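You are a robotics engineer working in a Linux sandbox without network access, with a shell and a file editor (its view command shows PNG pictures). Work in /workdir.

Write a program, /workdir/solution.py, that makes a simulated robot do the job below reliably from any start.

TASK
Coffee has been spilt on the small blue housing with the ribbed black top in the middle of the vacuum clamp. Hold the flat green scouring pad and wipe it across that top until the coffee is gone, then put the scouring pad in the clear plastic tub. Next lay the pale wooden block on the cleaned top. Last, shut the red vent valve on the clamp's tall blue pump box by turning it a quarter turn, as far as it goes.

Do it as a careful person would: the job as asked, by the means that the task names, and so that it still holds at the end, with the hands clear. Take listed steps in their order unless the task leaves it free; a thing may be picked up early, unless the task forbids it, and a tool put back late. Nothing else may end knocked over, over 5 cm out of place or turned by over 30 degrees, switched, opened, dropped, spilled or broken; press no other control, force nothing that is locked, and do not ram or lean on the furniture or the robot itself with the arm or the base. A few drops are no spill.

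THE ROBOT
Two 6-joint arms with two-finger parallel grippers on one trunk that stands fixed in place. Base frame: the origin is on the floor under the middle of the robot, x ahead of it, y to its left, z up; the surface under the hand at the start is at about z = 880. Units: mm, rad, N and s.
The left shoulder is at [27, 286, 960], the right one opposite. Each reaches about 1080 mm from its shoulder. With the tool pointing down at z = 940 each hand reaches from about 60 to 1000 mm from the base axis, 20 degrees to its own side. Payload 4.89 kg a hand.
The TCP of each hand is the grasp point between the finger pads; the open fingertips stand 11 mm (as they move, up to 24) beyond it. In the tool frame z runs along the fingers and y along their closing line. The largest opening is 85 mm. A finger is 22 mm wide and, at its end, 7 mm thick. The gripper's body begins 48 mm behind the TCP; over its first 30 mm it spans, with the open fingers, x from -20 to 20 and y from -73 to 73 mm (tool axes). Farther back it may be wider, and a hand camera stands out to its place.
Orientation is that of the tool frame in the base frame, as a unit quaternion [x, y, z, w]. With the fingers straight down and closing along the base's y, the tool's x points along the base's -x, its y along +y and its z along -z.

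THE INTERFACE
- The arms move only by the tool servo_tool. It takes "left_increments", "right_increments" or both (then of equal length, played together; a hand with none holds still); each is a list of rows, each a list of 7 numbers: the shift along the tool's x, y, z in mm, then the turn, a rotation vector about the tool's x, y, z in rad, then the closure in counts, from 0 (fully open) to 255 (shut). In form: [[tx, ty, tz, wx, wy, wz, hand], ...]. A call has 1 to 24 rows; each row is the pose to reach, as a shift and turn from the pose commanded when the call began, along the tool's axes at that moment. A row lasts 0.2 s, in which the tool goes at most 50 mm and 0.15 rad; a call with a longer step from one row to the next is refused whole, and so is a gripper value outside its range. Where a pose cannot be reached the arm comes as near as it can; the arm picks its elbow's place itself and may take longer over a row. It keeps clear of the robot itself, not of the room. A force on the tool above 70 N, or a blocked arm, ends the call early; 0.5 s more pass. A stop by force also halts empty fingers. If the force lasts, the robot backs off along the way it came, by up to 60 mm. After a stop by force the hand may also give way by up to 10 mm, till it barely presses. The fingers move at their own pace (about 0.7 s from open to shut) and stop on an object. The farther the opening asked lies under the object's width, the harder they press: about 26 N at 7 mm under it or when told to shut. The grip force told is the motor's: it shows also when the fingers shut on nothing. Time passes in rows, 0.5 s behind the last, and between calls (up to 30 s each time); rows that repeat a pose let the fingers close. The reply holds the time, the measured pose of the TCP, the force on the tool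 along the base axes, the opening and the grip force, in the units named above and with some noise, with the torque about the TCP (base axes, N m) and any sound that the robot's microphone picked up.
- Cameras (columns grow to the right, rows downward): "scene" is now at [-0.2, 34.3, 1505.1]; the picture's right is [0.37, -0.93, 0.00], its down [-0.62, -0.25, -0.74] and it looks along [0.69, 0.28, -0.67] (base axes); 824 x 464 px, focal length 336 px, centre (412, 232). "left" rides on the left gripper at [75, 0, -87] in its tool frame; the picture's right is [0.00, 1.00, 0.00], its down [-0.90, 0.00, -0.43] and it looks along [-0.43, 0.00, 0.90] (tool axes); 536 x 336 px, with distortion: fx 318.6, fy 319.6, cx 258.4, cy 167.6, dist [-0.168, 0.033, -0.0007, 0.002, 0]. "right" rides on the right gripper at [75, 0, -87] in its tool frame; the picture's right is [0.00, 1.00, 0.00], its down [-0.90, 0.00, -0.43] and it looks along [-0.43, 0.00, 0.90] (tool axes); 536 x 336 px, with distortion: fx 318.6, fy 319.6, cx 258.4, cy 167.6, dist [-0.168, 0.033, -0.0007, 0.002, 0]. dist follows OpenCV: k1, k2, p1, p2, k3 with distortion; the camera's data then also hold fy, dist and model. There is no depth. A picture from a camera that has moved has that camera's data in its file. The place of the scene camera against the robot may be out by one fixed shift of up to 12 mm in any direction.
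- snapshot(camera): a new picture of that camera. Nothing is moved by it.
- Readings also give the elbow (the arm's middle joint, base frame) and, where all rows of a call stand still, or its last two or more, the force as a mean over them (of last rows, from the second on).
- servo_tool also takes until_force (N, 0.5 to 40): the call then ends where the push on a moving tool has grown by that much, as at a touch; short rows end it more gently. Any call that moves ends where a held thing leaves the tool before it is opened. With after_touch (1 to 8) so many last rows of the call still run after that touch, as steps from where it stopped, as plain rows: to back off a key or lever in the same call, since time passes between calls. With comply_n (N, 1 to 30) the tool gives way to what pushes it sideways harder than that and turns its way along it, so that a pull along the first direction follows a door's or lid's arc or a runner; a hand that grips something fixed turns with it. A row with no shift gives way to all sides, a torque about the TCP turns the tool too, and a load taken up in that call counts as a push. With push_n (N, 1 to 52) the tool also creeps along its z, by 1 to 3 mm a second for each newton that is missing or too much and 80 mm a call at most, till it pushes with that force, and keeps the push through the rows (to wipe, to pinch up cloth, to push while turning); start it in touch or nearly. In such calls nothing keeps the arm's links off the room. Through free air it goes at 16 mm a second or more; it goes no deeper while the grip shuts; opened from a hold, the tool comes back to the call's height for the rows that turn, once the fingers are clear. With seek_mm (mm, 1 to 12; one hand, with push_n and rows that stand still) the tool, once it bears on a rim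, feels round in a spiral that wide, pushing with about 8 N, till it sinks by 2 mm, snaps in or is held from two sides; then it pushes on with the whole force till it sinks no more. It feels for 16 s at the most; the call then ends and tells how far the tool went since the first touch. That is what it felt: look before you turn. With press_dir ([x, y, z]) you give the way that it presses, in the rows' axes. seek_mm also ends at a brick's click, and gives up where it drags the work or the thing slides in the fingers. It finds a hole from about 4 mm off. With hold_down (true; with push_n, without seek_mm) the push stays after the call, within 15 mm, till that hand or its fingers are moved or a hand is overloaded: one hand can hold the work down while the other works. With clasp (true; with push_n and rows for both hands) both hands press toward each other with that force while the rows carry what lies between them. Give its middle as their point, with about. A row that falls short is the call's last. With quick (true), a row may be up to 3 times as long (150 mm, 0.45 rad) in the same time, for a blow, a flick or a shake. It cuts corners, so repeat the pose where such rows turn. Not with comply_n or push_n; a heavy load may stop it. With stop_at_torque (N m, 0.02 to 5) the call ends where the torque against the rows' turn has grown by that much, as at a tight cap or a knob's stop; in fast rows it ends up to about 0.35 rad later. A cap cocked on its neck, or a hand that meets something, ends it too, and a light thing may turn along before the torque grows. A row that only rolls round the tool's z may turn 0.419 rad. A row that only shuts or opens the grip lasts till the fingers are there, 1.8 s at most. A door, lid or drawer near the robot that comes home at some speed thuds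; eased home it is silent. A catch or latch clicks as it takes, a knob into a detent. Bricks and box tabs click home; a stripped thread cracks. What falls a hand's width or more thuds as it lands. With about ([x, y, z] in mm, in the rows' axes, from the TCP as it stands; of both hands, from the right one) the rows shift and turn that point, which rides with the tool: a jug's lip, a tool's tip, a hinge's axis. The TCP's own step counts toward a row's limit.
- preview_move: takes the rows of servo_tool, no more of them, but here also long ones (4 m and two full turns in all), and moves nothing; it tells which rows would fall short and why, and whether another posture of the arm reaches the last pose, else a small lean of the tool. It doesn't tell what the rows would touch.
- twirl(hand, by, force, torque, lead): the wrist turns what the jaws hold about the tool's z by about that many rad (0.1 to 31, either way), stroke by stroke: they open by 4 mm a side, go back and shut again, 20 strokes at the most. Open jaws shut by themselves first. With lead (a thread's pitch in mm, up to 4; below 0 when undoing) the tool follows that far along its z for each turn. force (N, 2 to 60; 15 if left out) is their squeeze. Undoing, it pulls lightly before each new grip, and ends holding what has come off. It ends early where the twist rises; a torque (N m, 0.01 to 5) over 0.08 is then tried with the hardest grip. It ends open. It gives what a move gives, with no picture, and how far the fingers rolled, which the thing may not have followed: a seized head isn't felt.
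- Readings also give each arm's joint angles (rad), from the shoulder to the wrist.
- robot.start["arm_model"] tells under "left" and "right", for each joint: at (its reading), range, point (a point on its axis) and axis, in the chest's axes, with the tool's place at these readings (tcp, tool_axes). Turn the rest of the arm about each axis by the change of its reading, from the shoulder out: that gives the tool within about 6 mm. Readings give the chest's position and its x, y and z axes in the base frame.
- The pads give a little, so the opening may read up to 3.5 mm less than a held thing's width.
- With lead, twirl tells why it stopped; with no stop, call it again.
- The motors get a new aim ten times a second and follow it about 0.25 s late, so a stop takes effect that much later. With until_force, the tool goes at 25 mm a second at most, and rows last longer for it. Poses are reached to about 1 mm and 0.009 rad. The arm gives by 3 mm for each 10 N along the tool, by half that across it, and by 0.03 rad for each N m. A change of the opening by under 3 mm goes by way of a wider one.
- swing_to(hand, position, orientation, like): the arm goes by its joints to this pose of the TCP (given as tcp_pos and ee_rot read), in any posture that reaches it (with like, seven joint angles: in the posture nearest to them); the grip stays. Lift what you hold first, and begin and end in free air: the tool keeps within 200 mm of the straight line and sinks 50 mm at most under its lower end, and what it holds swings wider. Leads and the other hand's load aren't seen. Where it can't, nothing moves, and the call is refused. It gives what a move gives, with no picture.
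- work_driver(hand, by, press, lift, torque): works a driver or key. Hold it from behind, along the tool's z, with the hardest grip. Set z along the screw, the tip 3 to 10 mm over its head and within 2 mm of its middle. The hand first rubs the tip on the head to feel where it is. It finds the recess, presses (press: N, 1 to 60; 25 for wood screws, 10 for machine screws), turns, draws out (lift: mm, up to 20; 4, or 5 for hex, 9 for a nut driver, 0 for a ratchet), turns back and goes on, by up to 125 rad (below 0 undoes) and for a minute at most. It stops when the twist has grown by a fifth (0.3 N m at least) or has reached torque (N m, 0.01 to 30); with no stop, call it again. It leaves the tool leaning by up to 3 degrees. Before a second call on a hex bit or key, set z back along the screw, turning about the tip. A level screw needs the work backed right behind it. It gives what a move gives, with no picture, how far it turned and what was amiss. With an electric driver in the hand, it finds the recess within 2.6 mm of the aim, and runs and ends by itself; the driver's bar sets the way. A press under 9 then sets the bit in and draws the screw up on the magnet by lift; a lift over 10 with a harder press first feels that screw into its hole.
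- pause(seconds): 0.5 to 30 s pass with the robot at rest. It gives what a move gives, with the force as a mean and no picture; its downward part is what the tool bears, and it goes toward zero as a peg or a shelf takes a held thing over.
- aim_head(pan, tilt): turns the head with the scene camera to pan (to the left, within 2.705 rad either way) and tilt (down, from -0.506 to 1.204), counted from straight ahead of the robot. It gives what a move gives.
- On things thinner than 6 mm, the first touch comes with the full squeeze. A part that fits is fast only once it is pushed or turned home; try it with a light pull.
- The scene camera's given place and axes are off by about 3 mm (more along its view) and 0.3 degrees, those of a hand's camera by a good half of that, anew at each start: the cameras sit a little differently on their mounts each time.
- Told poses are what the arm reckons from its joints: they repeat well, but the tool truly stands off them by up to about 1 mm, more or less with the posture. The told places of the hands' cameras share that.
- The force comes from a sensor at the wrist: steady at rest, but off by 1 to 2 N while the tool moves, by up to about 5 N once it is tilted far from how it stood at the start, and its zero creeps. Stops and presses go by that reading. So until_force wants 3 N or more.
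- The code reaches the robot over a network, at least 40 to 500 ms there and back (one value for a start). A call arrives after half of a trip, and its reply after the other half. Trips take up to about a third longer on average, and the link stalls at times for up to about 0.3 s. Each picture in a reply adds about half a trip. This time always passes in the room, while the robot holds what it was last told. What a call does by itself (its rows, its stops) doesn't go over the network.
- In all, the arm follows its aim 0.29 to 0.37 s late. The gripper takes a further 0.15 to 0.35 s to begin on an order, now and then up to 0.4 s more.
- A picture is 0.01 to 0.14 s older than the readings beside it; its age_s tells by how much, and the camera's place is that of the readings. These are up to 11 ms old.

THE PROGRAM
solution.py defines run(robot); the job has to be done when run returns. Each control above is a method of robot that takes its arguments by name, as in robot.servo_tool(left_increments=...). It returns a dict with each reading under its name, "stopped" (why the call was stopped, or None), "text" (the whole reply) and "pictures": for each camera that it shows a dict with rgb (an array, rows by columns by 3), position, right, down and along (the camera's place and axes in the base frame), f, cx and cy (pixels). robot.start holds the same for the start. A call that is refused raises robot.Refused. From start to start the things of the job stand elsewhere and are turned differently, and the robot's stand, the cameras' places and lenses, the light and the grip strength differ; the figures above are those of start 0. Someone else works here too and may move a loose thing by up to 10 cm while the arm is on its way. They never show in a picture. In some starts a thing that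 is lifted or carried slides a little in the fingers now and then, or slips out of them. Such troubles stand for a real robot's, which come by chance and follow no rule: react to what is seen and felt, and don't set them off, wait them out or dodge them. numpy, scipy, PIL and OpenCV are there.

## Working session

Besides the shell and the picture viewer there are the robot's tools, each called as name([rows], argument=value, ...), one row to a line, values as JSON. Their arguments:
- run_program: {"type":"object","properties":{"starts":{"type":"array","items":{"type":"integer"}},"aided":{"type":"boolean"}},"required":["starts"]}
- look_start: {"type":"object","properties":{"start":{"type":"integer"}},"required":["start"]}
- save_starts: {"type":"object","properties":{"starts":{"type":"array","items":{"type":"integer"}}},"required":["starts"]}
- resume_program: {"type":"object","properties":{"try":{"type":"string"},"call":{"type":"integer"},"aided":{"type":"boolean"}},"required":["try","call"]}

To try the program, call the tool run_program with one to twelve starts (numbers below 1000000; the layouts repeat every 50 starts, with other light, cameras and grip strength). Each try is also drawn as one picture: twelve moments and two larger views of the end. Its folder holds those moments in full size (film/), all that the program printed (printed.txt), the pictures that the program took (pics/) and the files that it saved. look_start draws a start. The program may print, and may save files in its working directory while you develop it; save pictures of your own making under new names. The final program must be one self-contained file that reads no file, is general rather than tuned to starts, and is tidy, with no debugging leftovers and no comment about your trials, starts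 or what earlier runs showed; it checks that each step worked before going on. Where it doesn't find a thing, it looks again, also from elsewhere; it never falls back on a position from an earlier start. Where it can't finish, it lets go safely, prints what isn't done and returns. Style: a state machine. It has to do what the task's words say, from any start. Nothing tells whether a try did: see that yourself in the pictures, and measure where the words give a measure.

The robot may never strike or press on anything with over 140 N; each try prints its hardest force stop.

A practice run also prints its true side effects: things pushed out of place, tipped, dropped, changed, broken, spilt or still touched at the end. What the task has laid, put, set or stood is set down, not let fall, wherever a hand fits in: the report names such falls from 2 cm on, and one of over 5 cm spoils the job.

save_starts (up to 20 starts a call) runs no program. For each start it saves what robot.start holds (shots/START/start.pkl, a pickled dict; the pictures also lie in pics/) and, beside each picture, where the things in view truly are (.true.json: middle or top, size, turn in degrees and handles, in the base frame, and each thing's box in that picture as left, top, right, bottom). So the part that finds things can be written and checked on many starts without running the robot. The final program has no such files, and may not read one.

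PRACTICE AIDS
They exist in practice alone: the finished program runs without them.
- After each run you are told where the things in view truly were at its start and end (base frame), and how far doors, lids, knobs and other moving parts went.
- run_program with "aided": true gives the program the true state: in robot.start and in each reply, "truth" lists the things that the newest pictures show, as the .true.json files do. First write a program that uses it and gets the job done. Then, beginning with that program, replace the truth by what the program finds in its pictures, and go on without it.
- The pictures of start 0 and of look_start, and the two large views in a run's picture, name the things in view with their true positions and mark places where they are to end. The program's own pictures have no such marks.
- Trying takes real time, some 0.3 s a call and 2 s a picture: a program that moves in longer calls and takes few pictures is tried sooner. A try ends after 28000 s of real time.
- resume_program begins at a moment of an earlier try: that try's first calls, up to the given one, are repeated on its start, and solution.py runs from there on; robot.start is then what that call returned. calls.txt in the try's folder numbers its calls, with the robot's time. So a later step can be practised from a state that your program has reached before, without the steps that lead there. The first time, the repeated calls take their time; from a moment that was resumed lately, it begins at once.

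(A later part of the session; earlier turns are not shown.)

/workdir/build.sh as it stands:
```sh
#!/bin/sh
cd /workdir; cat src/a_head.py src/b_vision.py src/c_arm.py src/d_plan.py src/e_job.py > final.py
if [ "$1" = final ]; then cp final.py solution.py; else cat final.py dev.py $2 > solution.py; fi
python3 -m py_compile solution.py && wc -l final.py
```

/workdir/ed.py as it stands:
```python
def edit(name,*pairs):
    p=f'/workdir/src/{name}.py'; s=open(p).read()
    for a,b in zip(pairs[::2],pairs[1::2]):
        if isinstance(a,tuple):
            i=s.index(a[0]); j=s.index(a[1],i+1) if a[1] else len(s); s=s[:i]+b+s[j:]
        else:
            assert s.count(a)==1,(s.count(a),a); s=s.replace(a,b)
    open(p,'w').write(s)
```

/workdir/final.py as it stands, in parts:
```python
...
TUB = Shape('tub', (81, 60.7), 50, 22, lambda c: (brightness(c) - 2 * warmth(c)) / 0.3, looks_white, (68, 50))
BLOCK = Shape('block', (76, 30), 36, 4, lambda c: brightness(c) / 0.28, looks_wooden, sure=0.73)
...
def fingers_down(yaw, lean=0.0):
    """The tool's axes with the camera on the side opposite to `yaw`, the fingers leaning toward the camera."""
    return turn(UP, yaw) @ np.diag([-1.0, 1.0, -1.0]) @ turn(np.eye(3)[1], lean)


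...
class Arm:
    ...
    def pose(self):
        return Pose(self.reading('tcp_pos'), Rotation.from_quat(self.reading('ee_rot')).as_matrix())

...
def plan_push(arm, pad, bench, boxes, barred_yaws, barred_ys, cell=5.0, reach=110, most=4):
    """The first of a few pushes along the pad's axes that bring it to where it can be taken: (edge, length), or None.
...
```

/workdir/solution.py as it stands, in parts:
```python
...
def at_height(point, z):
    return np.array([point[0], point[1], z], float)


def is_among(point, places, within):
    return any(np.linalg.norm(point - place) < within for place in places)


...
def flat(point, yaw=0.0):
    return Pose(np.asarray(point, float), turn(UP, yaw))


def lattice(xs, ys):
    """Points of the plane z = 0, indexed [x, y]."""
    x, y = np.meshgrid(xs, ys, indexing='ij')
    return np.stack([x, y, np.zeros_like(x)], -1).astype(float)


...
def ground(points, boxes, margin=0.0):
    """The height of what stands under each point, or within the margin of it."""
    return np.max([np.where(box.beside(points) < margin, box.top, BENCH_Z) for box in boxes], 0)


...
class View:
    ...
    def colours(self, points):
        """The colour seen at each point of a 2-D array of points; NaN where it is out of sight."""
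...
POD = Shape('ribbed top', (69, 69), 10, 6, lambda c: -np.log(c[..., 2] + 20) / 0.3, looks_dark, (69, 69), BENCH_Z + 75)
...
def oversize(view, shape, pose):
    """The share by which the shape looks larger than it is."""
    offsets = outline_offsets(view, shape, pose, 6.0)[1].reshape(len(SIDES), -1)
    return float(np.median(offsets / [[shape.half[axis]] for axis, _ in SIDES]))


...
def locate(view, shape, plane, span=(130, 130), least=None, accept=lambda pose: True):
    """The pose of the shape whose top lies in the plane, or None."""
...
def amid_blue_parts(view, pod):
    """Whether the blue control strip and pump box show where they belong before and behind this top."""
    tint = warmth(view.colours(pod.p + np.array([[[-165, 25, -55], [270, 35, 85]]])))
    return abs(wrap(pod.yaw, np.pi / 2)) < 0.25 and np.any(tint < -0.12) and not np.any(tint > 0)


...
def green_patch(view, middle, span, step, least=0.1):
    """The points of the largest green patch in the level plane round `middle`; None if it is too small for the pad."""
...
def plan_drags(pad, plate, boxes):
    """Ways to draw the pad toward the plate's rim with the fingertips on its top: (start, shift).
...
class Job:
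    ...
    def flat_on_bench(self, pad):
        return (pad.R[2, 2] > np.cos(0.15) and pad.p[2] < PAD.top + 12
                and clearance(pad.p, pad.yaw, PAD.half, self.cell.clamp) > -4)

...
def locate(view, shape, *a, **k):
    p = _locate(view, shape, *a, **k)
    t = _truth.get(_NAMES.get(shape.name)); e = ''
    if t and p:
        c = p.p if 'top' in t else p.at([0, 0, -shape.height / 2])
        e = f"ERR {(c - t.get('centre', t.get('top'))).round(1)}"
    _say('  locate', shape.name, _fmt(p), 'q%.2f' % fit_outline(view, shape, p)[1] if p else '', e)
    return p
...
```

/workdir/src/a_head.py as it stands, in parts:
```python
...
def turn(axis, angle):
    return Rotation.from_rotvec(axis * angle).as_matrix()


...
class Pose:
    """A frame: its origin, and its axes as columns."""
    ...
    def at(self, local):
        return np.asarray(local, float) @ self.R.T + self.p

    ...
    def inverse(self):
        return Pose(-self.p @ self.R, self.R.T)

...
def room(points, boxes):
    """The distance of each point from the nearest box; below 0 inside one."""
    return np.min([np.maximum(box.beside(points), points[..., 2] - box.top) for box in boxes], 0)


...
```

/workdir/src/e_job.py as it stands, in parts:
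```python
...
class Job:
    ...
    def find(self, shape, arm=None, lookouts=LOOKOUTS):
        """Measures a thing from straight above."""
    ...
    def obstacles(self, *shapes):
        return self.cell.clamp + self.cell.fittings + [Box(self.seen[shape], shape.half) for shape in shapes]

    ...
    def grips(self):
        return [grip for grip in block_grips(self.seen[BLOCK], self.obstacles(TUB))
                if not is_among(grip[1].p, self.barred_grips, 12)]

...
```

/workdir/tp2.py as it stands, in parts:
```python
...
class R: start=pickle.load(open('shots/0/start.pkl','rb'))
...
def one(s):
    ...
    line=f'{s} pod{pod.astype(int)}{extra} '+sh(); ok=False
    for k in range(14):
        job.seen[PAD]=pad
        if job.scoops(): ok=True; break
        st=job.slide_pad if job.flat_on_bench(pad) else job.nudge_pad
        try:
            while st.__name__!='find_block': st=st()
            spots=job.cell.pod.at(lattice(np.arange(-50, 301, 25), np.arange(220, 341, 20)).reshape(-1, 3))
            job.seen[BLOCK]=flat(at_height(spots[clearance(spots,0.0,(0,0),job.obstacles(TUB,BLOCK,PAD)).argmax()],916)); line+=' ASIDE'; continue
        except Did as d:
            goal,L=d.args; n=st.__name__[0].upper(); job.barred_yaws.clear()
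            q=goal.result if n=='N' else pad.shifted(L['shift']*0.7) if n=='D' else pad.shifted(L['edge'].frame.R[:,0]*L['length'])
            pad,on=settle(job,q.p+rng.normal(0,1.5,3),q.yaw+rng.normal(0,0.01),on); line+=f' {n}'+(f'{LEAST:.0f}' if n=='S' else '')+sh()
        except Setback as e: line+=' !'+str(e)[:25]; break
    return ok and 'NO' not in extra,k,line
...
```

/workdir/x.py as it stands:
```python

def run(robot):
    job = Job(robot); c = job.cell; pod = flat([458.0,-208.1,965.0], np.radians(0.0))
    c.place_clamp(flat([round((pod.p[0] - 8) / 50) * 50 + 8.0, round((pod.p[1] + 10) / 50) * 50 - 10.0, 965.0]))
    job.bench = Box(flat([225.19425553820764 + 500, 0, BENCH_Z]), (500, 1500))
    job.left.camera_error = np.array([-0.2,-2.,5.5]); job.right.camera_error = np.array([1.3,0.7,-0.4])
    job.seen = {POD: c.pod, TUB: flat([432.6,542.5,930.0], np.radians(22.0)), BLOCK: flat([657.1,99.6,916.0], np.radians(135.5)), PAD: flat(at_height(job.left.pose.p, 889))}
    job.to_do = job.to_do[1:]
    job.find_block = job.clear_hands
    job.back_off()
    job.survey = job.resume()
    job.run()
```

```bash
cd /workdir; python3 - <<'EOF'
from ed import edit
edit('d_plan', '''    for yaw, lean, shift, depth in product((0, np.pi), (0, -0.3, 0.3), (0, -20, 20, -45, 45), (10, 4)):
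        grip = block @ Pose(np.array([shift, 0, -depth]), fingers_down(yaw, lean))
        space = room(grip.at(hand), boxes).min()
        if space > margin:
            grips.append((abs(shift) / 30 - depth / 30 + abs(lean) + max(4 - space, 0) / 3, grip))
''', '''    holds = [*product((0, -0.3, 0.3), [0], (10, 4)), (0, -0.2, 4), (0, 0.2, 4)]     # a canted hand reaches farther
    for yaw, shift, (lean, cant, depth) in product((0, np.pi), (0, -20, 20, -45, 45), holds):
        grip = block @ Pose(np.array([shift, 0, -depth]), turn(np.eye(3)[0], cant) @ fingers_down(yaw, lean))
        space = room(grip.at(hand), boxes).min()
        if space > 0:
            grips.append(((abs(shift) - depth) / 30 + abs(lean) + 10 * abs(cant) + max(4 - space, 0) / 3, grip))
''', '''def block_grips(block, boxes, margin=0.0):
    """(cost, the hand's pose) for each grip across the block that leaves the open hand this much room."""''',
'''def block_grips(block, boxes):
    """(cost, the hand's pose) for each grip across the block for which the open hand has room."""''')
edit('e_job', '''        self.block_in_hand = arm.pose.inverse() @ block
''', '''        square = Pose(np.zeros(3), turn(np.eye(3)[0], np.arcsin(arm.pose.R[2, 1])))     # the jaws line the block up
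        self.block_in_hand = (arm.pose @ square).inverse() @ block
''', '''            block_in_way = plan_push(arm, pad, self.bench, self.obstacles(TUB), self.barred_yaws, self.barred_ys)
            return self.find_block if block_in_way else self.nudge_pad
''', '''            block_in_way = plan_push(arm, pad, self.bench, self.obstacles(TUB), self.barred_yaws, self.barred_ys)
            return self.find_block if block_in_way and not self.block_is_aside else self.nudge_pad
''', '''        self.block_in_hand = None
''', '''        self.block_in_hand = None
        self.block_is_aside = False
''', '''        self.find(BLOCK)
        return self.find_pad

    def set_down''', '''        self.block_is_aside = True
        self.find(BLOCK)
        return self.find_pad

    def set_down''')
EOF
grep -n "STATE find_block" runs/052_start239/log.txt
python3 mkres.py 052_start239 2 "job.turn_valve = job.clear_hands; g0 = job.grips; job.grips = lambda: [g for g in g0() if abs(g[1].R[2, 1]) > 0.1]" && ./build.sh dev x.py; python3 tp2.py "[3036,3114,3121]"
```

```text
143:STATE find_block #106 t240.5
1667 final.py
ok 2 of 3 moves [0 2]
3036 pod[ 458 -210] tub[ 65 464 -65] blk[134 214 -10] (-174,214,-86) ASIDE ASIDE ASIDE ASIDE ASIDE ASIDE ASIDE ASIDE ASIDE ASIDE ASIDE ASIDE ASIDE ASIDE
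3114 pod[ 558 -210] tub[-75 775  50] blk[349 298  78] (-81,560,73) S789(-212,597,73)
3121 pod[ 558 -210] tub[-33 559 -58] blk[326 239  53] (-152,378,77) S652(-214,393,76)
```

resume_program(try="052_start239", call=106, aided=true)

```text
start 239: the program ran to its end; ended at 308 s after 30 calls; force stops 0; side effects: none; picture: runs/053_start239/film.png
truly, at the start (base frame, mm): scouring pad middle [370.0, 52.0, 885.0], turned -130.0 degrees; plastic drip tub middle [536.0, 388.0, 905.0], turned 134.0 degrees; pine offcut middle [788.0, 10.0, 898.0], turned 142.0 degrees; vacuum clamp pod top [508.0, -260.0, 965.0], turned -90.0 degrees; vacuum clamp vent valve middle [773.0, -310.0, 1061.0], turned to 90.0 degrees (shut 0.0, open 90.0); vacuum clamp switch middle [333.0, -180.0, 916.0], slid to 0.0 (shut 0.0, open 14.0)
truly, at the end (base frame, mm): scouring pad middle [548.0, 379.0, 913.0], turned -46.0 degrees; plastic drip tub middle [536.0, 390.0, 905.0], turned 134.0 degrees; pine offcut middle [508.0, -261.0, 983.0], turned -180.0 degrees; vacuum clamp pod top [508.0, -260.0, 965.0], turned -90.0 degrees; vacuum clamp vent valve middle [773.0, -310.0, 1061.0], turned to 90.0 degrees (shut 0.0, open 90.0)
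truly, parts that move: vacuum clamp vent valve turns from 0 (shut) to 90 (open) degrees: 90 at the start, 90 to 90 on the way, 90 at the end; vacuum clamp switch slides from 0 (shut) to 14 (open) mm: 0 at the start, 0 to 0 on the way, 0 at the end; cabinet hinge arm turns from 0 (shut) to 100 (open) degrees: -0 at the start, -0 to -0 on the way, -0 at the end; cabinet hinge arm turns from 0 (shut) to 100 (open) degrees: -0 at the start, -0 to -0 on the way, -0 at the end; cabinet hinge arm turns from 0 (shut) to 100 (open) degrees: -0 at the start, -0 to -0 on the way, -0 at the end; cabinet hinge arm turns from 0 (shut) to 100 (open) degrees: -0 at the start, -0 to -0 on the way, -0 at the end; cabinet hinge arm turns from 0 (shut) to 100 (open) degrees: -0 at the start, -0 to -0 on the way, -0 at the end; cabinet hinge arm turns from 0 (shut) to 100 (open) degrees: -0 at the start, -0 to -0 on the way, -0 at the end
Not done: shutting the vent valve
```

```bash
cd /workdir; sed -i "s/line+=' ASIDE'; continue/line+=' ASIDE'; job.block_is_aside=True; continue/" tp2.py; python3 tp2.py "[3036]"; grep -v snap runs/053_start239/log.txt | sed -E 's/ +/ /g' | cut -c1-140 | sed -n '/take_block/,/clear_hands/p'
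```

```text
ok 1 of 1 moves [0 0 0 0 1]
3036 pod[ 458 -210] tub[ 65 464 -65] blk[134 214 -10] (-174,214,-86) ASIDE N(-133,230,-53) S1330(-93,260,-54) S912(-215,425,-53)
STATE take_block #11 t264.6
 #13 t270.9 l n21 [789.0, 11.9, 984.9] F [-1.4, 0.4, -0.5] w 74.8 
 #14 t272.8 l n5 {'until_force': 5.0} [788.0, 11.7, 962.0] F [-1.1, 0.5, 0.4] w 74.8 
 still_at block True q0.94 [-0.7 -1.1 0. ]
 #16 t276.4 l n11 {'until_force': 5.0} [788.1, 11.0, 911.8] F [-1.1, 0.5, 0.1] w 74.8 
 #17 t278.7 l n1 [788.0, 10.8, 912.3] F [-1.7, 0.6, -0.3] w 64.0 
STATE lay_block #17 t278.7
 #19 t282.6 l n13 [508.7, -70.4, 1042.8] F [-0.4, -0.3, -1.5] w 62.8 
 #20 t284.9 l n7 [508.5, -260.9, 1042.1] F [-0.9, 0.2, -2.1] w 62.8 
 #21 t287.2 l n7 {'until_force': 6} [508.4, -260.4, 1009.0] F [-1.0, 0.0, -1.9] w 62.8 
 #22 t290.0 l n18 {'until_force': 6} [507.9, -261.0, 998.4] F [-0.7, -0.2, -1.2] w 60.1 row 10 (left hand): the force on the tool changed by
 #23 t291.6 l n1 [508.0, -261.1, 998.6] F [-0.6, -0.5, 0.4] w 82.3 
 #24 t293.1 l n3 [507.9, -260.8, 1053.3] F [-0.6, -0.3, 0.0] w 82.3 
STATE check_block #24 t293.1
 #25 t298.9 l n24 [515.4, 307.8, 1278.2] F [-0.3, -0.5, -0.2] w 82.3 
 #26 t300.0 l n1 [499.9, 329.9, 1290.9] F [-0.5, 0.2, 0.0] w 82.3 
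 #28 t304.0 r n14 [530.3, -220.9, 1134.7] F [0.3, -0.8, 0.8] w 85.3 
 locate block None 
 locate block None 
 locate block (508.4,-261.6,1001.0) 0.2 q0.98 ERR [ 0.4 -0.6 0. ]
STATE clear_hands #29 t304.0
```

```bash
cd /workdir; python3 - <<'EOF'
from ed import edit
edit('e_job', "2 * BLOCK.half[1] + 4)", "2 * BLOCK.half[1] + 8)")
EOF
./build.sh final; rm -rf src_v9; cp -r src src_v9; python3 -m pyflakes solution.py 2>&1 | head; python3 - <<'EOF'
import ast,re,collections
src=open('solution.py').read(); t=ast.parse(src)
words=collections.Counter(re.findall(r'[A-Za-z_]\w*',src))
names=set()
for n in ast.walk(t):
    if isinstance(n,(ast.FunctionDef,ast.ClassDef)): names.add(n.name)
    if isinstance(n,ast.Name) and isinstance(n.ctx,ast.Store): names.add(n.id)
    if isinstance(n,ast.Attribute) and isinstance(n.ctx,ast.Store): names.add(n.attr)
    if isinstance(n,ast.alias): names.add(n.asname or n.name)
print('once:',[n for n in names if words[n]<2])
for f in ast.walk(t):
    if isinstance(f,ast.FunctionDef):
        st={n.id for n in ast.walk(f) if isinstance(n,ast.Name) and isinstance(n.ctx,ast.Store)}|{a.arg for a in f.args.args}
        ld={n.id for n in ast.walk(f) if isinstance(n,ast.Name) and isinstance(n.ctx,ast.Load)}
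        u=st-ld-{'_','self'}
        if u: print(f.name,u)
print('long',[(i+1,len(l)) for i,l in enumerate(src.split('\n')) if len(l)>125])
EOF
sed -n '1,113p' src/b_vision.py
```

```text
1667 final.py
python3.13: No module named pyflakes
once: ['__matmul__']
looks_green {'around'}
long [(320, 128), (490, 128), (728, 129), (1073, 133)]

# ---------------------------------------------------------------- vision

class View:
    """A picture with its camera. `opening` tells where a hand's own fingers hide it."""

    def __init__(self, picture, opening=None):
        self.rgb = np.array(picture['rgb'], np.float32)
        self.origin = np.asarray(picture['position'], float)
        self.axes = np.array([picture['right'], picture['down'], picture['along']], float)
        self.focal = np.array([picture['f'], picture.get('fy', picture['f'])], float)
        self.centre = np.array([picture['cx'], picture['cy']], float)
        self.dist = np.asarray(picture.get('dist', np.zeros(5)), float)
        if opening is not None:
            rows, cols = np.indices(self.rgb.shape[:2])
            aside, below = np.abs(cols - self.centre[0]), rows - 188 - 0.2 * opening
            fingers = (below > 0) & (aside > 1.25 * opening - 8) & (aside < 1.25 * opening + 34 + 1.3 * below)
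            held_pad = (opening < PAD.height) & (aside < 16)
            self.rgb[fingers | held_pad] = np.nan

    def colours(self, points):
        """The colour seen at each point of a 2-D array of points; NaN where it is out of sight."""
        x, y, depth = np.moveaxis((points - self.origin) @ self.axes.T, -1, 0)
        x, y = x / np.maximum(depth, 1.0), y / np.maximum(depth, 1.0)
        k1, k2, p1, p2, k3 = self.dist
        r2 = x * x + y * y
        radial = 1 + r2 * (k1 + r2 * (k2 + r2 * k3))
        u = (x * radial + 2 * p1 * x * y + p2 * (r2 + 2 * x * x)) * self.focal[0] + self.centre[0]
        v = (y * radial + 2 * p2 * x * y + p1 * (r2 + 2 * y * y)) * self.focal[1] + self.centre[1]
        height, width = self.rgb.shape[:2]
        seen = (depth > 1) & (u >= 0) & (u <= width - 1) & (v >= 0) & (v <= height - 1)
        u, v = (np.where(seen, a, 0).astype(np.float32) for a in (u, v))
        colours = cv2.remap(self.rgb, u, v, cv2.INTER_LINEAR)
        colours[~seen] = np.nan
        return colours

    def pixel_size(self, point):
        return float((point - self.origin) @ self.axes[2] / self.focal[0])


def excess(rgb, channel):
    """How far one channel stands out over both others, as a share of the brightness."""
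    return (rgb[..., channel] - np.delete(rgb, channel, -1).max(-1)) / (rgb.sum(-1) + 30)


def redness(rgb):
    return excess(rgb, 0) - np.abs(rgb[..., 1] - rgb[..., 2]) / (rgb.sum(-1) + 30)


def greenness(rgb):
    return excess(rgb, 1)


def blueness(rgb):
    return excess(rgb, 2)


def brightness(rgb):
    return np.log(rgb.mean(-1) + 20)


def warmth(rgb):
    return np.log((rgb[..., 0] + 10) / (rgb[..., 2] + 10))


def looks_green(inside, around):
    return np.mean(greenness(inside) > 0.08) > 0.75


def looks_white(inside, around):
    bare = inside[greenness(inside) < 0.03]     # the pad may lie in it
    return (len(bare) > 0.04 * len(inside)
            and np.percentile(warmth(bare), 60) < np.percentile(warmth(around), 70) - 0.12
            and np.median(blueness(bare)) < 0.05
            and np.median(brightness(bare)) > np.median(brightness(around)) - 0.15)


def looks_wooden(inside, around):
    shades, tints = (np.ptp(np.percentile(measure(inside), [4, 96])) for measure in (brightness, warmth))
    return (shades < 0.95 and tints < 0.32 and np.median(greenness(inside)) < 0.06     # a shadow may lie across it
            and np.median(warmth(inside)) > max(0.05, np.median(warmth(around)) - 0.18))


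def looks_dark(inside, around):
    return np.percentile(inside[:, 2], 25) < 0.8 * np.median(around[:, 2])


@dataclass(frozen=True)
class Shape:
    """A box-like thing. Its pose is the middle of its top face, with x along its length."""
    name: str
    half: tuple         # half length and half width of the top
    height: float
    corner: float       # length at each corner that is no straight edge
    cue: Callable       # a measure of colour that falls by 1 or more across the outline
    plausible: Callable
    foot: tuple = None  # half sizes at the bottom, where the sides look like the top
    stands_on: float = BENCH_Z
    sure: float = 0.65  # the share of the outline that has to fit

    @property
    def top(self):
        return self.stands_on + self.height


PAD = Shape('pad', (75, 50), 9, 6, lambda c: np.clip(greenness(c), 0.02, 0.2) / 0.1, looks_green, (75, 50))
TUB = Shape('tub', (81, 60.7), 50, 22, lambda c: (brightness(c) - 2 * warmth(c)) / 0.3, looks_white, (68, 50))
BLOCK = Shape('block', (76, 30), 36, 4, lambda c: brightness(c) / 0.28, looks_wooden, sure=0.73)
BLOCK_ON_EDGE = replace(BLOCK, half=(76, 18), height=60)
POD = Shape('ribbed top', (69, 69), 10, 6, lambda c: -np.log(c[..., 2] + 20) / 0.3, looks_dark, (69, 69), BENCH_Z + 75)

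SIDES = [(0, 1), (1, 1), (0, -1), (1, -1)]      # (axis, sign) of each side's outward normal
```

```bash
cd /workdir; awk 'length>121 {print FILENAME": "$0}' src/*.py
```

```text
src/b_vision.py:     grid = lattice(np.arange(-shape.half[0] - 30, shape.half[0] + 31, 4), np.arange(-shape.half[1] - 30, shape.half[1] + 31, 4))
src/b_vision.py:     rise = ndimage.gaussian_filter1d(np.maximum(colours[..., 0] - colours[..., 2], 0), 2.5, axis=0, order=1, mode='nearest')
src/b_vision.py:     """How far the held pad has slid along the tool's x from these corners. Its hand sees it edge-on, as a dark stripe."""
src/c_arm.py:     rings += [(0, 11, opening / 2, tip), (0, 11, opening / 2, tip - 20), (0, 20, 20, -48), (80, 20, 28, -62), (0, 55, 55, -200)]
src/c_arm.py:         self.camera_error = self.camera_error + error - along[:, 0] * oversize(view, shape, second) * (view.origin - second.p)[2]
src/e_job.py:             return locate(view, POD, flat(at_height(middle, POD.top)), span, 0.5, lambda pose: amid_blue_parts(view, pose))
src/e_job.py:             patches = (green_patch(view, near, span, 0.8, green) for green in (0.1, 0.06, 0.03))    # aslant it looks grey
src/e_job.py:                              accept=lambda pose: any(abs(ground(pose.p, self.cell.clamp[:2], margin) - z) < 5 for margin in (-8, 8)))
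src/e_job.py:         return [] if is_among(pad.p, self.pressed_at, 5) else plan_drags(pad, self.cell.clamp[0], self.obstacles(TUB, BLOCK))
```

```bash
cd /workdir; python3 - <<'EOF'
from ed import edit
edit('b_vision',
"    grid = lattice(np.arange(-shape.half[0] - 30, shape.half[0] + 31, 4), np.arange(-shape.half[1] - 30, shape.half[1] + 31, 4))",
"    grid = lattice(*(np.arange(-half - 30, half + 31, 4) for half in shape.half))",
"    rise = ndimage.gaussian_filter1d(np.maximum(colours[..., 0] - colours[..., 2], 0), 2.5, axis=0, order=1, mode='nearest')",
"    woodiness = np.maximum(colours[..., 0] - colours[..., 2], 0)\n    rise = ndimage.gaussian_filter1d(woodiness, 2.5, axis=0, order=1, mode='nearest')",
"Its hand sees it edge-on, as a dark stripe.", "It shows edge-on, as a dark stripe.")
edit('c_arm',
"    rings += [(0, 11, opening / 2, tip), (0, 11, opening / 2, tip - 20), (0, 20, 20, -48), (80, 20, 28, -62), (0, 55, 55, -200)]",
"    rings += [(0, 11, opening / 2, tip), (0, 11, opening / 2, tip - 20),\n              (0, 20, 20, -48), (80, 20, 28, -62), (0, 55, 55, -200)]",
"        self.camera_error = self.camera_error + error - along[:, 0] * oversize(view, shape, second) * (view.origin - second.p)[2]",
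"        nearer = oversize(view, shape, second) * (view.origin - second.p)[2]\n        self.camera_error = self.camera_error + error - along[:, 0] * nearer")
edit('e_job',
"            return locate(view, POD, flat(at_height(middle, POD.top)), span, 0.5, lambda pose: amid_blue_parts(view, pose))",
"            return locate(view, POD, flat(at_height(middle, POD.top)), span, least=0.5,\n                          accept=lambda pose: amid_blue_parts(view, pose))",
"            patches = (green_patch(view, near, span, 0.8, green) for green in (0.1, 0.06, 0.03))    # aslant it looks grey\n",
"            greens = 0.1, 0.06, 0.03        # aslant it looks greyer\n            patches = (green_patch(view, near, span, 0.8, green) for green in greens)\n",
"                             accept=lambda pose: any(abs(ground(pose.p, self.cell.clamp[:2], margin) - z) < 5 for margin in (-8, 8)))",
"                             accept=lambda pose: self.has_ground(pose.p, z))",
"    def flat_on_bench(self, pad):",
"    def has_ground(self, point, z):\n        return any(abs(ground(point, self.cell.clamp[:2], margin) - z) < 5 for margin in (-8, 8))\n\n    def flat_on_bench(self, pad):",
"        return [] if is_among(pad.p, self.pressed_at, 5) else plan_drags(pad, self.cell.clamp[0], self.obstacles(TUB, BLOCK))",
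"        if is_among(pad.p, self.pressed_at, 5):\n            return []\n        return plan_drags(pad, self.cell.clamp[0], self.obstacles(TUB, BLOCK))",
"            except Setback as setback:\n", "            except (Setback, ValueError) as setback:        # a fit with nothing to go on raises ValueError\n")
EOF
./build.sh final; rm -rf src_v9; cp -r src src_v9; grep -nE "open\(|import os|truth|debug|trial|TODO" solution.py
```

```text
1677 final.py
```

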